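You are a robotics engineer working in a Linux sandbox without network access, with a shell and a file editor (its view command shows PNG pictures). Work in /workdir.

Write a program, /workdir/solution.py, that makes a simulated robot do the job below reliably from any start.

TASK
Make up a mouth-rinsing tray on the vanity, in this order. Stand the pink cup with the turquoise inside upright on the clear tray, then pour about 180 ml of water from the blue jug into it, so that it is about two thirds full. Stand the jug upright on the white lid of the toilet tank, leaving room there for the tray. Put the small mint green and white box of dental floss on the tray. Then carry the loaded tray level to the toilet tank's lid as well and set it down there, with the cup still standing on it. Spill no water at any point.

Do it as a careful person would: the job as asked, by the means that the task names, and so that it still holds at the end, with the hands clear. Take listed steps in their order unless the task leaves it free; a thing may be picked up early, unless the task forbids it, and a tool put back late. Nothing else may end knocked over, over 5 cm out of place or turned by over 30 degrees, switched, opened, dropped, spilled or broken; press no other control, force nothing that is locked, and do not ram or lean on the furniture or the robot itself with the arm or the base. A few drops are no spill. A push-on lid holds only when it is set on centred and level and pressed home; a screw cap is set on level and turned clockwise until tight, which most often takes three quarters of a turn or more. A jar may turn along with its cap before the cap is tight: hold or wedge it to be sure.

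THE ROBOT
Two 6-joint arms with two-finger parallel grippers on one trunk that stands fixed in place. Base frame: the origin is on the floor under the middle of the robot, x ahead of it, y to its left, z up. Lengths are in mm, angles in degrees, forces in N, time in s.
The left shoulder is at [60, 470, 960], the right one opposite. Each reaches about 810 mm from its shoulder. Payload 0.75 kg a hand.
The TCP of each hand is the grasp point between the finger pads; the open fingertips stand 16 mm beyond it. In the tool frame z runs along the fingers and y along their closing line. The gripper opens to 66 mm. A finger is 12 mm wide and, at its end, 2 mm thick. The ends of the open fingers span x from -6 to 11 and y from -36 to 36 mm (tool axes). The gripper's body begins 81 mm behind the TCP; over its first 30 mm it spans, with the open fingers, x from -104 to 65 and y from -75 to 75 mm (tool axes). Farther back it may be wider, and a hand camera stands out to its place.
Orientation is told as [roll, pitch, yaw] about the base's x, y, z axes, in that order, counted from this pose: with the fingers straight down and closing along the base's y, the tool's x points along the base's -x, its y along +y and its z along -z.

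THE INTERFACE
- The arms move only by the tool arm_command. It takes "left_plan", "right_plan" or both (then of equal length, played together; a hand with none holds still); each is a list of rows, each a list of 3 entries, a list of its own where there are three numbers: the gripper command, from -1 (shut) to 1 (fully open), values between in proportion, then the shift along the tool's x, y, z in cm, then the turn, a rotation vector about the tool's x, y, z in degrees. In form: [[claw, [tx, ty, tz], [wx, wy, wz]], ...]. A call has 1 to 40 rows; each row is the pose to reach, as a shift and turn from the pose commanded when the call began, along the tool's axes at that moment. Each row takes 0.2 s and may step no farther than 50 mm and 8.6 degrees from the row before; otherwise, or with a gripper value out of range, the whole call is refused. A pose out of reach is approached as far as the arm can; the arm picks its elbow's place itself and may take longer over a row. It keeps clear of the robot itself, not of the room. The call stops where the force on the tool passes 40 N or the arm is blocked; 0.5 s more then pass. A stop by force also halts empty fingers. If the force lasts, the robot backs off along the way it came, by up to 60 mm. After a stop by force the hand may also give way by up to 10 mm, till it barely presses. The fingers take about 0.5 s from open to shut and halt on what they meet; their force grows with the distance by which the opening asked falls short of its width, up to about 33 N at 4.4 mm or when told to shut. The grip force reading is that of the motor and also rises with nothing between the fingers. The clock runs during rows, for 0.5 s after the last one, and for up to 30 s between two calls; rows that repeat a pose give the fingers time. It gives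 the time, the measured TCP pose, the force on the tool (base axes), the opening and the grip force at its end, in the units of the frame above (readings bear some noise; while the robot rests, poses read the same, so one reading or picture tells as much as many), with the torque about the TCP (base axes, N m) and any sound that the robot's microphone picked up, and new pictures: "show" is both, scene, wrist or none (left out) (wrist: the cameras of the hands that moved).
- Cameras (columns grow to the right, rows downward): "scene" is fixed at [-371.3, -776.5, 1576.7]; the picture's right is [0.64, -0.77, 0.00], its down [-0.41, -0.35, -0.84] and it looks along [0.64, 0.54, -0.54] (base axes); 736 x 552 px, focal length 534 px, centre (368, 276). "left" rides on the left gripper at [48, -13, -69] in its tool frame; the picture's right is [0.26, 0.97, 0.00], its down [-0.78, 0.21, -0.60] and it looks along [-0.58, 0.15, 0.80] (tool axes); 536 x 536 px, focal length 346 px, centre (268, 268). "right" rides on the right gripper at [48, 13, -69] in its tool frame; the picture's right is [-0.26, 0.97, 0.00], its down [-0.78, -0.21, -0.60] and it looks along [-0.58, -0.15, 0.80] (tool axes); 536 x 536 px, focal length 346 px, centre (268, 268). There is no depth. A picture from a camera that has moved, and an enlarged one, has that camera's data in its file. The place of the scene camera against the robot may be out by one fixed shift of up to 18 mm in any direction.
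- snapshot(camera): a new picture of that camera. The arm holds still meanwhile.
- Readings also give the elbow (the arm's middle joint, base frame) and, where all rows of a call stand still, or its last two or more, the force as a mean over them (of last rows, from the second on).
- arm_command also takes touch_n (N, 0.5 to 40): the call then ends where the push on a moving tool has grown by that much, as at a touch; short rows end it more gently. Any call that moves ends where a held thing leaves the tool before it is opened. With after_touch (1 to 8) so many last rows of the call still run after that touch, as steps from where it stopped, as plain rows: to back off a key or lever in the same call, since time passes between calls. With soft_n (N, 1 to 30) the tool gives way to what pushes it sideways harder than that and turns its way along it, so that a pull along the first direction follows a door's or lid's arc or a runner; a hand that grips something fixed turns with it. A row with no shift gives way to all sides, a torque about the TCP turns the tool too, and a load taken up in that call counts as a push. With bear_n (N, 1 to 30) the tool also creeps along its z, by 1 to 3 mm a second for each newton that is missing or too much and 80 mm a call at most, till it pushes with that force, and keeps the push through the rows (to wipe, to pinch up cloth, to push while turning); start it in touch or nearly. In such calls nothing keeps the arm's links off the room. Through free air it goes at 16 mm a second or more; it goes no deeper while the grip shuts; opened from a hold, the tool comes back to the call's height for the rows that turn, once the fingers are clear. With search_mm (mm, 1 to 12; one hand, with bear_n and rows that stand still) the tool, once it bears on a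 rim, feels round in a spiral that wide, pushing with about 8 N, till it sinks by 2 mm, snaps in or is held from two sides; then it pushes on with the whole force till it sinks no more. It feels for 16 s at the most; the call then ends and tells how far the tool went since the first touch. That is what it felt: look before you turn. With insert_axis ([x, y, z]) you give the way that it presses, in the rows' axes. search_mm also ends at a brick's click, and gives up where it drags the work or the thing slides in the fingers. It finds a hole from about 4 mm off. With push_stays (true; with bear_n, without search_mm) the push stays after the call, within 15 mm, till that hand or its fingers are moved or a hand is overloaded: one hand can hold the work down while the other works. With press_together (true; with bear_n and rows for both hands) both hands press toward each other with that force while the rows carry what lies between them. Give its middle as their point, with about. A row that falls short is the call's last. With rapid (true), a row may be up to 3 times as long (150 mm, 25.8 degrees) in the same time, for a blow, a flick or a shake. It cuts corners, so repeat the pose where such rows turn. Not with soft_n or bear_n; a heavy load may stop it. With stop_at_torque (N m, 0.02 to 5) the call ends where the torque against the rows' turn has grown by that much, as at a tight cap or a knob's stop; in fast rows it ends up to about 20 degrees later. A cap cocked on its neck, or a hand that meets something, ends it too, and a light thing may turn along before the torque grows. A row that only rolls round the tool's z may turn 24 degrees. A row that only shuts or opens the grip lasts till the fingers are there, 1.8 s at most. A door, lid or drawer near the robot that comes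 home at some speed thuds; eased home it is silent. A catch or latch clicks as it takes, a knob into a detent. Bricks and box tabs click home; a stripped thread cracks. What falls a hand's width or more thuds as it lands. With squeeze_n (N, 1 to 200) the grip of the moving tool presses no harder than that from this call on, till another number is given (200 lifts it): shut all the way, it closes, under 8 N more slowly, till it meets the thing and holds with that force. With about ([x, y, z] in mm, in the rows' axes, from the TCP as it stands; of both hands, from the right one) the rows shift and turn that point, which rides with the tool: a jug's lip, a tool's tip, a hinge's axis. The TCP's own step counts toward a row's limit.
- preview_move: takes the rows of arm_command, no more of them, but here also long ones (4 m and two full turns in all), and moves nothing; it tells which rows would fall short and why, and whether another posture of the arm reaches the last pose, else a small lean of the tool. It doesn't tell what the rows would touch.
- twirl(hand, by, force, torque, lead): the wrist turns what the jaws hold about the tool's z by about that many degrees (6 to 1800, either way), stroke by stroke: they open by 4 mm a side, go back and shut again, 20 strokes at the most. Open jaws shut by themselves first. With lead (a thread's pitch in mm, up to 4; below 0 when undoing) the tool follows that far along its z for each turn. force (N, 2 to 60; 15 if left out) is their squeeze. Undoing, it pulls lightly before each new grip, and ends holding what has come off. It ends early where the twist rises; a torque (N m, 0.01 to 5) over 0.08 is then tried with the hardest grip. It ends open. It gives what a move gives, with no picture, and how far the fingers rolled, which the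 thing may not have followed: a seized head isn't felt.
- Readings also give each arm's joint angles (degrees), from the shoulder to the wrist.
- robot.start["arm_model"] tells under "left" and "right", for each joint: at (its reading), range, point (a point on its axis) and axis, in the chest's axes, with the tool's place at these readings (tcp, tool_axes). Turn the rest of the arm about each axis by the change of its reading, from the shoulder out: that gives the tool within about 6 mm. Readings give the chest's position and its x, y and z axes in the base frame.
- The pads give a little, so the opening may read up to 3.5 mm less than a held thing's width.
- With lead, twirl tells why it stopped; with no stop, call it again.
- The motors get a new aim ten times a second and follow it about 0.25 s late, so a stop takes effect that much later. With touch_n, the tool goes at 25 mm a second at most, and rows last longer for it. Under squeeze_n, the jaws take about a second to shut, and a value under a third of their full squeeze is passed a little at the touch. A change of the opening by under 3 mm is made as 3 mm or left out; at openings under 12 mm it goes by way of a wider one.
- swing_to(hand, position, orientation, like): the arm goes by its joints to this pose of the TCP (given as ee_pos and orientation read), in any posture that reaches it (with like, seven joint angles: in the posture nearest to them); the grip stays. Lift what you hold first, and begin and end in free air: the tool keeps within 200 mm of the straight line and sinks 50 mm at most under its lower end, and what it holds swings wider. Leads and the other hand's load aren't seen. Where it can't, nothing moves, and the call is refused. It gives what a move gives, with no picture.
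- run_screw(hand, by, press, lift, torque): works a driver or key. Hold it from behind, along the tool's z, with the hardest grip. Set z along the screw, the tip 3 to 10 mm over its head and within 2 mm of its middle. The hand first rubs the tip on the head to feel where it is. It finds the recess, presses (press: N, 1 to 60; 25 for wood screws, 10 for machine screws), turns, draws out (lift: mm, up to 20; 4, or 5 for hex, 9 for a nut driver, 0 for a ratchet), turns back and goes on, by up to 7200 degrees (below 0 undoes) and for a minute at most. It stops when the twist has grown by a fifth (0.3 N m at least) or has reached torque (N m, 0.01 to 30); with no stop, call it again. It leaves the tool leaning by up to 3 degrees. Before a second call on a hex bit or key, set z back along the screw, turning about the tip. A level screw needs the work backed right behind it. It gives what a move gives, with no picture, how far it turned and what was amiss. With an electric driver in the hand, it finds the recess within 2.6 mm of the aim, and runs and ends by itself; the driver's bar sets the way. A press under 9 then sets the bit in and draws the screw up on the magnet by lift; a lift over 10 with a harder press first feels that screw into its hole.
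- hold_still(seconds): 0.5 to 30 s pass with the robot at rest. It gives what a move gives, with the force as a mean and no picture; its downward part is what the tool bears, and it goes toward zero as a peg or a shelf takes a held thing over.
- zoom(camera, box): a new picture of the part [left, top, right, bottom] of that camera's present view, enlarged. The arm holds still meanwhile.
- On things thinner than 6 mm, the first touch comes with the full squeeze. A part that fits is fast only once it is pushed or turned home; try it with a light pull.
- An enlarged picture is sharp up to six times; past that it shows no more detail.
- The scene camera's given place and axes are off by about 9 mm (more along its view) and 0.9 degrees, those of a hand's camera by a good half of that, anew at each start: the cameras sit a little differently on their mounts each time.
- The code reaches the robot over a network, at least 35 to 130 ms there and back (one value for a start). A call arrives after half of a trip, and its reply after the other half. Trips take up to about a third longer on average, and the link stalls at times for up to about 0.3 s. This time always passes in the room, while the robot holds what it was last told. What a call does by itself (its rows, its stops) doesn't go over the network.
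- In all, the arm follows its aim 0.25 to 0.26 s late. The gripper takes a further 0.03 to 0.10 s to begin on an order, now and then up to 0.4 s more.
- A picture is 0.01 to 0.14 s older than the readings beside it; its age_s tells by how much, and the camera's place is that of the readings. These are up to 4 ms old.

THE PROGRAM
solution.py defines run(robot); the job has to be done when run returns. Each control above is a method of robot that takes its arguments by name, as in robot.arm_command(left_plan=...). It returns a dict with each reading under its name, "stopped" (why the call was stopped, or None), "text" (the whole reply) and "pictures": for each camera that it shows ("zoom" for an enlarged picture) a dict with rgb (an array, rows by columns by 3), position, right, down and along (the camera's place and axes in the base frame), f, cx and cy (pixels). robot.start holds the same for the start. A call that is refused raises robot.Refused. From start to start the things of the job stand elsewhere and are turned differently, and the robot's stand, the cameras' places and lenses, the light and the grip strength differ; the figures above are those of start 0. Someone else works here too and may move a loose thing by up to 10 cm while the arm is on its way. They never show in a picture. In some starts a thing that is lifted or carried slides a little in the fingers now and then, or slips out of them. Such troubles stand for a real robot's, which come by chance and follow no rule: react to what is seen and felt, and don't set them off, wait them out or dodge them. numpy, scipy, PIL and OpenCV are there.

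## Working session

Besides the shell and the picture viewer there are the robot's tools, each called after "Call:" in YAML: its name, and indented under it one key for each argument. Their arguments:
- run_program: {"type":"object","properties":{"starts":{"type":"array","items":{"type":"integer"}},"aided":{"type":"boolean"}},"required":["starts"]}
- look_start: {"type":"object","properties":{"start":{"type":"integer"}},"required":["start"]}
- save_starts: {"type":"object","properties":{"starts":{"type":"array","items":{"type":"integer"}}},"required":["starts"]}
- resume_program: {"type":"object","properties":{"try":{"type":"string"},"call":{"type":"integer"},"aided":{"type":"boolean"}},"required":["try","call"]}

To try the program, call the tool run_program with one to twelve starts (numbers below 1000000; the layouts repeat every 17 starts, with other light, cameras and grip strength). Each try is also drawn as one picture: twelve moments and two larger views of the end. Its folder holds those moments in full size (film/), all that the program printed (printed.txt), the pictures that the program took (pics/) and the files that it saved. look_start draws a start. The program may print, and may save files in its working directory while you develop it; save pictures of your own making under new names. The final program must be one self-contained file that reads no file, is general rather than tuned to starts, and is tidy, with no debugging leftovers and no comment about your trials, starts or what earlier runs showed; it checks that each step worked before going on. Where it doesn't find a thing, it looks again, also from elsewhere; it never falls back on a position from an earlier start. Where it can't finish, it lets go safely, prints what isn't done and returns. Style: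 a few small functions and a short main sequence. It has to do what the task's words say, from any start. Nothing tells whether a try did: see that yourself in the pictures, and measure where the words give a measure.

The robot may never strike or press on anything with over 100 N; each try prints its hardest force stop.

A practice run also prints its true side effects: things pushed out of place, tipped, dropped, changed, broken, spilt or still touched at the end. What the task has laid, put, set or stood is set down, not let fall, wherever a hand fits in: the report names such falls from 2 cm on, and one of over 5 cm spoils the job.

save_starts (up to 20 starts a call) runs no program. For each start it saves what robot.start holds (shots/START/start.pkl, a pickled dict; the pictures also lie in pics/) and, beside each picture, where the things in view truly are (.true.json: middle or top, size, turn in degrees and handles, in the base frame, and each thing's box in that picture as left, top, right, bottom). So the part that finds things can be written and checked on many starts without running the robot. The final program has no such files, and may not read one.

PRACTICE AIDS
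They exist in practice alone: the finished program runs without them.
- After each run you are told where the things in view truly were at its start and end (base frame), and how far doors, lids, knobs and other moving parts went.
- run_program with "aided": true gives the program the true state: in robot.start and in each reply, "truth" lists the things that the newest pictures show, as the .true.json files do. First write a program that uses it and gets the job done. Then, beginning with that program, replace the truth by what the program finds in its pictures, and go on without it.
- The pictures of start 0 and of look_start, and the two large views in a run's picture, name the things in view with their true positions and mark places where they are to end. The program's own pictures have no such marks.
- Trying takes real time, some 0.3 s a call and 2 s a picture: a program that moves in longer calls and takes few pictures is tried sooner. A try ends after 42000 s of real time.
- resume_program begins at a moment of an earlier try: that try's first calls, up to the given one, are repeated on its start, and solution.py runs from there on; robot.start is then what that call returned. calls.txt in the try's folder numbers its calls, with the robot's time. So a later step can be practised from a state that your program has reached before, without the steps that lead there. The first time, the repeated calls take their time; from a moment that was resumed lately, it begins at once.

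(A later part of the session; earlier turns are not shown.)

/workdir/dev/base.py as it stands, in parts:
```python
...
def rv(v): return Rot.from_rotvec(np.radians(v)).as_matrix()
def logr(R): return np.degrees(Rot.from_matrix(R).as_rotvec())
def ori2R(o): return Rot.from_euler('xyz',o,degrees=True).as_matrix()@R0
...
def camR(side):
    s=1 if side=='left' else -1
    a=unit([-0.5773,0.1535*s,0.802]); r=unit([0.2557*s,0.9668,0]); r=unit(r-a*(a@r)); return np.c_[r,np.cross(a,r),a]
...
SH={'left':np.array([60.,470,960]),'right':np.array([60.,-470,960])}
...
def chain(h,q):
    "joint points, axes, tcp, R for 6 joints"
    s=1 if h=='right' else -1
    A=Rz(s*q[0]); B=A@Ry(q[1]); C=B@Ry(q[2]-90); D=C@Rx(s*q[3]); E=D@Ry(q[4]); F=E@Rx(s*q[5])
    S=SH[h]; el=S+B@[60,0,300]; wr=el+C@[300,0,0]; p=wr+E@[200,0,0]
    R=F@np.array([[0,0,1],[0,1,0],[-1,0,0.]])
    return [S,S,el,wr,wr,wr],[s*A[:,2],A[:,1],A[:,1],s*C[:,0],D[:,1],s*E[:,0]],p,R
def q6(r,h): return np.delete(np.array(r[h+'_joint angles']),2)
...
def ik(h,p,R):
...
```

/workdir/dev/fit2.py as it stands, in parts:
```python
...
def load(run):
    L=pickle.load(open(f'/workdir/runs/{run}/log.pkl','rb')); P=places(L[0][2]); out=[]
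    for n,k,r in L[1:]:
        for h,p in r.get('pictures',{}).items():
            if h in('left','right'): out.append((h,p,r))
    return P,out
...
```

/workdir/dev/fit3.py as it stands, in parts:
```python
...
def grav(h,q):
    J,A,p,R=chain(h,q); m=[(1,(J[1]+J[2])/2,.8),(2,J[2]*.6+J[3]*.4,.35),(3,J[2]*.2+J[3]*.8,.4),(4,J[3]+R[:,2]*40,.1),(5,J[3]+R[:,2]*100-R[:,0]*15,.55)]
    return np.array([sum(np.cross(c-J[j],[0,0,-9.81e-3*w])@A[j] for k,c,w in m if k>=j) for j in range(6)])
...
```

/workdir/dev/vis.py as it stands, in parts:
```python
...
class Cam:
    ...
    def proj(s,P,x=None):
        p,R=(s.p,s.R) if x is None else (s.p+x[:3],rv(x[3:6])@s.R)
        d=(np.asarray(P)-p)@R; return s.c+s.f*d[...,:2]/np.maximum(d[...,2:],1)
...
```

```bash
cd /workdir; cat > dev/fric.py <<'E'
import sys; sys.path.insert(0,'/workdir/dev')
from fit3 import *
for run in ('004_start1','004_start4'):
    L=pickle.load(open(f'/workdir/runs/{run}/log.pkl','rb'))
    cmd={h:(np.array(L[0][2][h+'_ee_pos']),ori2R(L[0][2][h+'_orientation'])) for h in SH}
    D={h:[] for h in SH}
    for n,k,r in L[1:]:
        h='left' if 'left_plan' in k else 'right'; rows=k[h+'_plan']; p,R=cmd[h]
        P=[(p+R@np.array(x[1])*10,R@rv(x[2])) for x in rows]; cmd[h]=P[-1]
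        if 'show' not in k or len(P)<6: continue
        qc=ik(h,*P[-1]); dq=qc-ik(h,*P[-6]); qm=ik(h,r[h+'_ee_pos'],ori2R(r[h+'_orientation']))
        D[h].append((qm-qc,dq,grav(h,qc)))
    for h in SH:
        e,d,t=map(np.array,zip(*D[h]))
        for j in range(6):
            ok=abs(d[:,j])>.3
            A=np.c_[np.ones(len(e)),np.sign(d[:,j]),t[:,j],np.sign(d[:,j])*abs(t[:,j])][ok]; A=A[:,:2] if j in(0,5) else A
            c=np.linalg.lstsq(A,e[ok,j],rcond=None)[0]
            print(run,h,j,'coef',c.round(2),'res',(e[ok,j]-A@c).std().round(2),'pos',e[ok&(d[:,j]>0),j].mean().round(2),'neg',e[ok&(d[:,j]<0),j].mean().round(2),'tau',t[:,j].mean().round(2))
E
python3 dev/fric.py; python3 - <<'E'
import pickle,numpy as np,sys
sys.path.insert(0,'/workdir/dev')
from base import *
np.set_printoptions(precision=4,suppress=True)
for h in SH:
    A=[];B=[]
    for n,k,r in pickle.load(open('/workdir/runs/004_start1/log.pkl','rb')):
        p=r.get('pictures',{}).get(h)
        if p:
            R=ori2R(r[h+'_orientation']); A.append(R.T@(p['position']-r[h+'_ee_pos'])); B.append(R.T@np.c_[p['right'],p['down'],p['along']])
    print(h,np.mean(A,0),np.std(A,0)); print(np.mean(B,0).T)
E
```

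```text
004_start1 left 0 coef [-0.03 -0.1 ] res 0.17 pos -0.13 neg 0.07 tau 0.0
004_start1 left 1 coef [-0.9  -0.63  0.23 -0.06] res 0.28 pos -0.45 neg 1.02 tau 5.46
004_start1 left 2 coef [-3.05  3.3   0.94 -1.07] res 0.46 pos -0.19 neg 0.14 tau 3.26
004_start1 left 3 coef [ 0.35  0.01 -2.2  -1.3 ] res 0.27 pos 0.45 neg 0.27 tau -0.01
004_start1 left 4 coef [ 0.25 -0.11 -0.43 -0.04] res 0.18 pos 0.14 neg 0.33 tau 0.03
004_start1 left 5 coef [-0.18 -0.27] res 0.39 pos -0.44 neg 0.09 tau -0.01
004_start1 right 0 coef [ 0.03 -0.12] res 0.1 pos -0.09 neg 0.15 tau 0.0
004_start1 right 1 coef [-1.34 -1.05  0.35  0.  ] res 0.21 pos -0.02 neg 1.46 tau 5.96
004_start1 right 2 coef [ 0.18  1.23 -0.13 -0.43] res 0.37 pos -0.43 neg -0.03 tau 3.31
004_start1 right 3 coef [-0.23 -0.13  0.2   0.15] res 0.23 pos -0.38 neg -0.11 tau -0.13
004_start1 right 4 coef [ 0.2  -0.25  1.22  0.88] res 0.22 pos 0.12 neg 0.41 tau 0.06
004_start1 right 5 coef [ 0.09 -0.21] res 0.23 pos -0.12 neg 0.3 tau 0.0
004_start4 left 0 coef [-0.07 -0.07] res 0.32 pos -0.14 neg -0.0 tau 0.0
004_start4 left 1 coef [-0.56 -0.59  0.14 -0.03] res 0.31 pos -0.55 neg 0.72 tau 4.8
004_start4 left 2 coef [-3.2  -1.24  0.96  0.29] res 0.37 pos -0.23 neg 0.2 tau 3.3
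004_start4 left 3 coef [ 0.83 -1.18 -1.31  3.47] res 0.75 pos 0.36 neg 0.64 tau 0.06
004_start4 left 4 coef [ 0.37 -0.19 -0.69 -0.73] res 0.23 pos 0.12 neg 0.56 tau 0.06
004_start4 left 5 coef [-0.39 -0.55] res 0.9 pos -0.94 neg 0.15 tau 0.0
004_start4 right 0 coef [ 0.15 -0.1 ] res 0.15 pos 0.05 neg 0.24 tau 0.0
004_start4 right 1 coef [-0.98 -1.41  0.26  0.04] res 0.18 pos -0.26 neg 1.46 tau 6.11
004_start4 right 2 coef [ 2.72 -3.2  -0.85  0.87] res 0.43 pos -0.41 neg 0.09 tau 3.4
004_start4 right 3 coef [-0.33 -0.08 -0.01 -0.39] res 0.18 pos -0.49 neg -0.16 tau 0.06
004_start4 right 4 coef [ 0.25 -0.28  0.5   1.37] res 0.19 pos 0.18 neg 0.35 tau 0.14
004_start4 right 5 coef [ 0.13 -0.23] res 0.22 pos -0.1 neg 0.36 tau -0.01
left [ 47.6028 -12.9137 -69.0675] [0.3525 0.3305 0.2358]
[[ 0.2561  0.9666  0.0001]
 [-0.7757  0.2056 -0.5966]
 [-0.5767  0.1528  0.8025]]
right [ 47.4745  12.5467 -69.3209] [0.9342 1.3754 0.5573]
[[-0.2559  0.9667  0.0002]
 [-0.7759 -0.2053 -0.5966]
 [-0.5767 -0.1528  0.8025]]
```

```bash
cd /workdir; python3 - <<'E'
import pickle,numpy as np,sys
sys.path.insert(0,'/workdir/dev')
from base import *
np.set_printoptions(precision=2,suppress=True,linewidth=200)
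h='right'
for n,k,r in pickle.load(open('/workdir/runs/004_start1/log.pkl','rb'))[:20]:
    p=r.get('pictures',{}).get(h)
    if p:
        R=ori2R(r[h+'_orientation']); _,_,p2,R2=chain(h,q6(r,h))
        print(R.T@(p['position']-r[h+'_ee_pos']), R2.T@(p['position']-p2), logr(R.T@np.c_[p['right'],p['down'],p['along']]@camR(h).T), p2-r[h+'_ee_pos'],logr(R2.T@R))
E
python3 - <<'E'
import cv2,pickle,numpy as np
ims=[]
for i in (1,4,13):
  s=pickle.load(open(f'/workdir/shots/{i}/start.pkl','rb'))
  for h in('left','right'):
    im=s['pictures'][h]['rgb'][100:400]
    ims.append((255*(im/255.)**.45).astype(np.uint8)[...,::-1])
M=np.vstack([np.hstack(ims[k:k+2]) for k in(0,2,4)])
cv2.imwrite('/workdir/pics/m.png',cv2.resize(M,None,fx=1.5,fy=1.5))
E
```

```text
[ 48.66  11.54 -68.6 ] [ 48.88  11.46 -68.38] [-0.04  0.08 -0.03] [0.17 0.14 0.18] [-0.03 -0.05  0.1 ]
[ 46.29  11.99 -69.7 ] [ 45.9   12.13 -70.64] [-0.01  0.07 -0.01] [ 0.17  0.99 -0.4 ] [-0.05 -0.06  0.07]
[ 48.41  11.   -68.42] [ 48.48  10.86 -69.54] [-0.06  0.09  0.01] [-0.27  0.7  -0.97] [-0.01 -0.1   0.06]
[ 49.48  11.74 -69.37] [ 49.92  11.56 -69.35] [-0.04  0.05  0.  ] [0.29 0.36 0.25] [-0.04  0.01  0.11]
[ 46.8   11.07 -69.96] [ 46.83  10.98 -70.55] [-0.04  0.02 -0.02] [ 0.27  0.51 -0.21] [ 0.01 -0.01  0.05]
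[ 46.14  12.83 -69.38] [ 46.08  13.69 -69.83] [-0.07  0.03  0.03] [ 0.15  0.83 -0.5 ] [ 0.03 -0.09  0.01]
[ 48.65  11.88 -68.12] [ 49.03  11.88 -68.6 ] [-0.04  0.   -0.01] [ 0.19  0.24 -0.53] [-0.04 -0.01  0.01]
[ 48.91  11.17 -69.44] [ 49.38  10.88 -69.62] [-0.04  0.06 -0.07] [0.42 0.47 0.21] [-0.03  0.    0.16]
[ 48.41  11.1  -69.31] [ 48.89  11.   -70.04] [-0.07  0.09 -0.02] [ 0.38  0.58 -0.6 ] [ 0.02 -0.12  0.04]
[ 46.73  14.16 -69.74] [ 47.23  14.76 -69.65] [-0.1   0.05  0.  ] [-0.21  0.59 -0.24] [ 0.06 -0.03  0.09]
[ 48.23  11.01 -69.17] [ 48.8   10.62 -69.24] [-0.09  0.11 -0.07] [0.59 0.52 0.05] [ 0.11 -0.04  0.05]
[ 46.8   13.79 -69.76] [ 47.03  14.36 -70.25] [ 0.03  0.02 -0.02] [ 0.26  0.68 -0.31] [-0.05 -0.    0.05]
[ 46.66  13.93 -68.88] [ 46.22  13.99 -69.29] [-0.04  0.04 -0.07] [ 0.56  0.36 -0.32] [-0.04 -0.1   0.04]
[ 46.33  13.66 -70.19] [ 46.12  13.67 -70.92] [ 0.03  0.04 -0.01] [ 0.58  0.6  -0.23] [-0.03 -0.09  0.  ]
[ 48.05  10.87 -69.2 ] [ 48.15  10.44 -69.52] [-0.08  0.1   0.01] [0.17 0.66 0.31] [ 0.09 -0.08  0.1 ]
[ 47.41  14.49 -68.84] [ 47.58  14.86 -69.59] [-0.02 -0.02  0.03] [ 0.36  0.44 -0.63] [-0.05  0.02  0.05]
[ 46.85  13.69 -70.1 ] [ 46.57  14.18 -70.77] [-0.    0.    0.01] [0.6  0.66 0.06] [-0.03 -0.    0.01]
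```

View /workdir/pics/m.png

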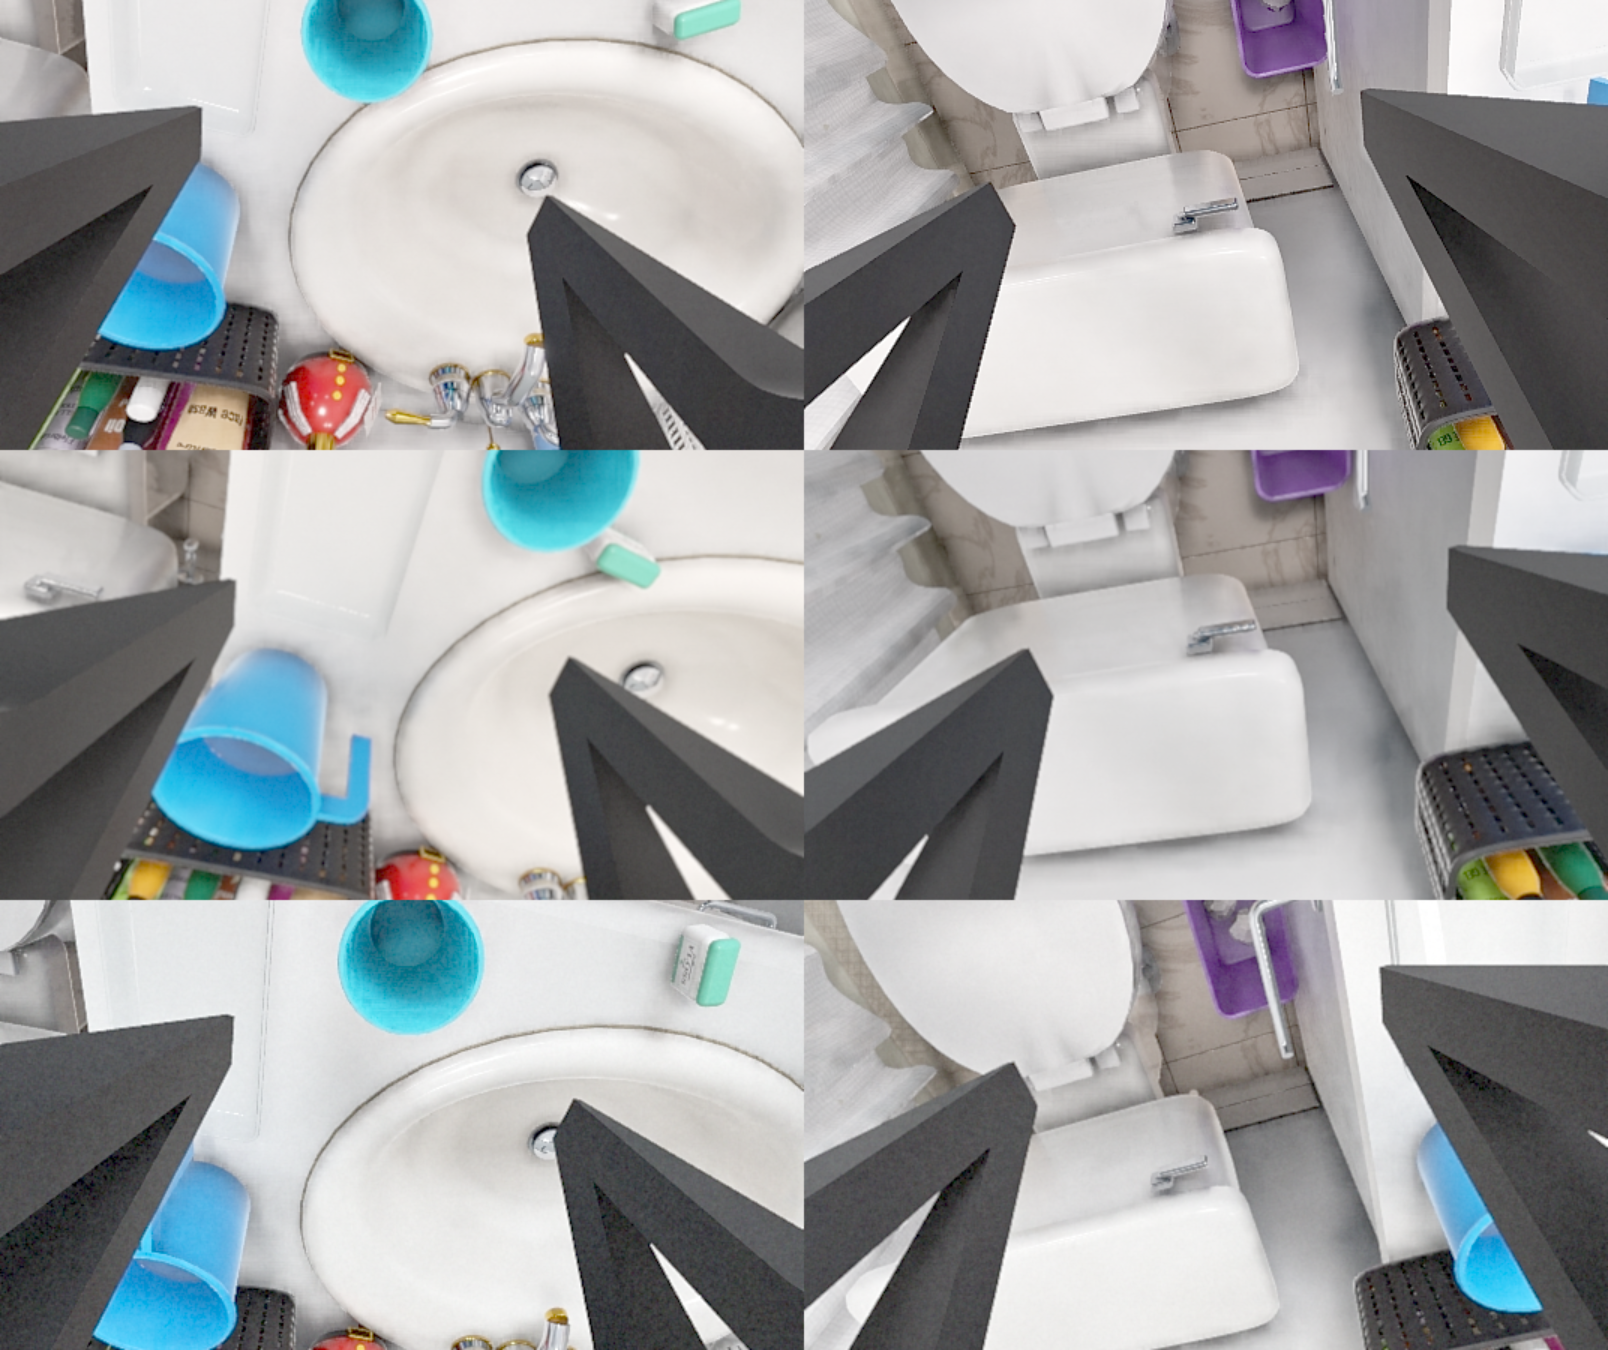

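```bash
cd /workdir; cat > dev/fingers.py <<'E'
import sys; sys.path.insert(0,'/workdir/dev')
from fit3 import *
from fit3 import unpack
out=[]
for run in ('004_start1','004_start4'):
    P,D=pickle.load(open(f'/tmp/{run}.pkl','rb')); _,pics=load(run)
    for h in('right','left'):
        mx=np.max([p['rgb'].max(2) for hh,p,r in pics if hh==h][:5],0)
        cv2.imwrite(f'/tmp/mx_{run}_{h}.png',mx)
        m=(mx<90).astype(np.uint8)
        cs,_=cv2.findContours(m,cv2.RETR_EXTERNAL,cv2.CHAIN_APPROX_NONE)
        print(run,h,np.percentile(mx[m>0],[5,50,95]),[cv2.approxPolyDP(c,1.5,True)[:,0].tolist() for c in cs if len(c)>200])
# colour statistics
import colorsys,json
for i in range(17):
    s=pickle.load(open(f'/workdir/shots/{i}/start.pkl','rb')); im=s['pictures']['left']['rgb']; hsv=cv2.cvtColor(im.astype(np.float32)/255,cv2.COLOR_RGB2HSV)
    T={t['name']:t for t in json.load(open(f'/workdir/shots/{i}/pics/000_left.true.json'))['things'] if 'box' in t}
    o=[]
    for n in('rinsing cup','bath jug','floss box lid'):
        if n not in T: o.append(None); continue
        b=T[n]['box']; x=hsv[b[1]:b[3],b[0]:b[2]].reshape(-1,3); x=x[(x[:,1]>.3)&(x[:,2]>.2)&(x[:,0]>120)&(x[:,0]<250)]
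        o.append((np.percentile(x[:,0],[3,50,97]).round(0).tolist(),round(float(np.median(x[:,1])),2)) if len(x) else None)
    g=im[(hsv[...,1]<.15)&(hsv[...,2]>.5)]
    print(i,o,np.median(g,0))
E
python3 dev/fingers.py
```

```text
004_start1 right [12. 26. 48.] [[[124, 479], [122, 481], [123, 490], [125, 491], [131, 485], [134, 512], [150, 534], [153, 534], [155, 521], [145, 521], [138, 514], [139, 512], [145, 517], [145, 514], [158, 515], [148, 515], [144, 511], [142, 513], [140, 508], [140, 482], [142, 484], [142, 477], [140, 477], [139, 486], [138, 477]], [[123, 221], [0, 281], [0, 372], [67, 312], [70, 312], [0, 426], [0, 535], [68, 534], [140, 254], [140, 249]], [[372, 160], [373, 196], [535, 523], [535, 170]]]
004_start1 left [ 8. 17. 39.] [[[364, 231], [352, 254], [352, 263], [394, 535], [499, 535], [494, 526], [471, 447], [416, 336], [420, 337], [487, 419], [535, 438], [535, 366], [525, 364], [535, 364], [535, 333], [370, 232]], [[133, 172], [123, 171], [0, 182], [0, 432], [132, 206]]]
004_start4 right [16. 26. 37.] [[[149, 233], [139, 236], [0, 315], [0, 447], [81, 356], [83, 358], [0, 507], [0, 535], [113, 535], [165, 266]], [[431, 165], [429, 205], [535, 373], [535, 170], [442, 164]]]
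004_start4 left [20. 35. 57.] [[[379, 238], [366, 264], [418, 535], [535, 535], [535, 527], [521, 534], [515, 529], [489, 450], [429, 338], [432, 336], [508, 423], [535, 434], [535, 331]], [[156, 187], [151, 186], [0, 213], [0, 527], [154, 219]]]
0 [([188.0, 195.0, 201.0], 0.94), ([201.0, 207.0, 219.0], 0.89), ([153.0, 160.0, 166.0], 0.61)] [157. 156. 157.]
1 [([188.0, 196.0, 200.0], 0.92), ([201.0, 208.0, 218.0], 0.88), ([155.0, 161.0, 164.0], 0.57)] [201. 195. 191.]
2 [([185.0, 196.0, 202.0], 0.92), ([198.0, 204.0, 217.0], 0.87), ([157.0, 165.0, 167.0], 0.55)] [228. 219. 218.]
3 [([186.0, 194.0, 200.0], 0.93), ([199.0, 205.0, 216.0], 0.89), ([153.0, 161.0, 163.0], 0.53)] [197. 192. 187.]
4 [([185.0, 194.0, 200.0], 0.93), ([198.0, 205.0, 216.0], 0.89), ([150.0, 161.0, 163.0], 0.56)] [197. 191. 185.]
5 [([187.0, 194.0, 199.0], 0.92), ([200.0, 207.0, 217.0], 0.88), ([151.0, 160.0, 163.0], 0.56)] [214. 204. 199.]
6 [([186.0, 196.0, 202.0], 0.93), ([202.0, 209.0, 217.0], 0.91), None] [196. 198. 198.]
7 [([166.0, 196.0, 202.0], 0.93), ([200.0, 207.0, 217.0], 0.9), ([158.0, 164.0, 191.0], 0.57)] [181. 183. 185.]
8 [([187.0, 194.0, 200.0], 0.94), ([201.0, 208.0, 216.0], 0.9), ([151.0, 159.0, 160.0], 0.58)] [188. 183. 177.]
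9 [([189.0, 197.0, 201.0], 0.93), ([201.0, 208.0, 218.0], 0.88), ([160.0, 166.0, 167.0], 0.59)] [186. 187. 189.]
10 [([188.0, 195.0, 201.0], 0.92), ([202.0, 208.0, 220.0], 0.88), ([153.0, 160.0, 162.0], 0.57)] [183. 175. 173.]
11 [([186.0, 195.0, 202.0], 0.92), ([197.0, 207.0, 217.0], 0.88), ([154.0, 159.0, 162.0], 0.57)] [218. 212. 211.]
12 [([188.0, 196.0, 201.0], 0.93), ([201.0, 208.0, 216.0], 0.91), ([158.0, 164.0, 166.0], 0.56)] [211. 203. 206.]
13 [([188.0, 196.0, 201.0], 0.93), ([202.0, 208.0, 216.0], 0.91), ([156.0, 162.0, 166.0], 0.62)] [198. 200. 201.]
14 [([186.0, 194.0, 200.0], 0.93), ([201.0, 207.0, 218.0], 0.9), ([150.0, 159.0, 162.0], 0.58)] [192. 181. 176.]
15 [([187.0, 195.0, 200.0], 0.95), ([198.0, 204.0, 214.0], 0.91), ([154.0, 163.0, 165.0], 0.57)] [193. 189. 186.]
16 [([187.0, 194.0, 200.0], 0.95), ([201.0, 208.0, 217.0], 0.91), ([153.0, 159.0, 161.0], 0.54)] [182. 175. 170.]
```

```bash
cd /workdir; cat > dev/rect.py <<'E'
import sys; sys.path.insert(0,'/workdir/dev')
from fit2 import *
from scipy.ndimage import gaussian_filter
tiles=[]
for run,c0 in (('004_start1',(330,-20)),('004_start4',(330,30))):
    P,D=pickle.load(open(f'/tmp/{run}.pkl','rb')); _,pics=load(run)
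    X,Y=np.meshgrid(np.arange(-130,130,.6),np.arange(80,-80,-.6)); W=np.stack([X+c0[0],Y+c0[1],X*0+808],-1); n=0
    for i,((h,p,r),d) in enumerate(zip(pics,D)):
        c=Cam(p); uv=c.proj(W,d[2]).astype(np.float32)
        g=p['rgb'].astype(np.float32).mean(2); im=cv2.remap(g,uv[...,0],uv[...,1],cv2.INTER_CUBIC)
        if (im[45:-45,50:-50]<50).mean()>.2 or n>=10: continue
        n+=1; l=np.log(im.clip(20)); hp=(128+(l-gaussian_filter(l,6))*1500).clip(0,255).astype(np.uint8)
        v=c.p-[*c0,808]; cv2.putText(hp,f'{i}{h[0]} az{np.degrees(np.arctan2(v[1],v[0])):.0f} el{np.degrees(np.arcsin(v[2]/np.linalg.norm(v))):.0f} d{np.linalg.norm(v):.0f}',(5,15),0,.5,255,2)
        tiles.append(hp)
while len(tiles)%4: tiles.append(tiles[0]*0)
cv2.imwrite('/workdir/pics/m.png',np.vstack([np.hstack(tiles[k:k+4]) for k in range(0,len(tiles),4)]))
E
python3 dev/rect.py
```

```text
(no output)
```

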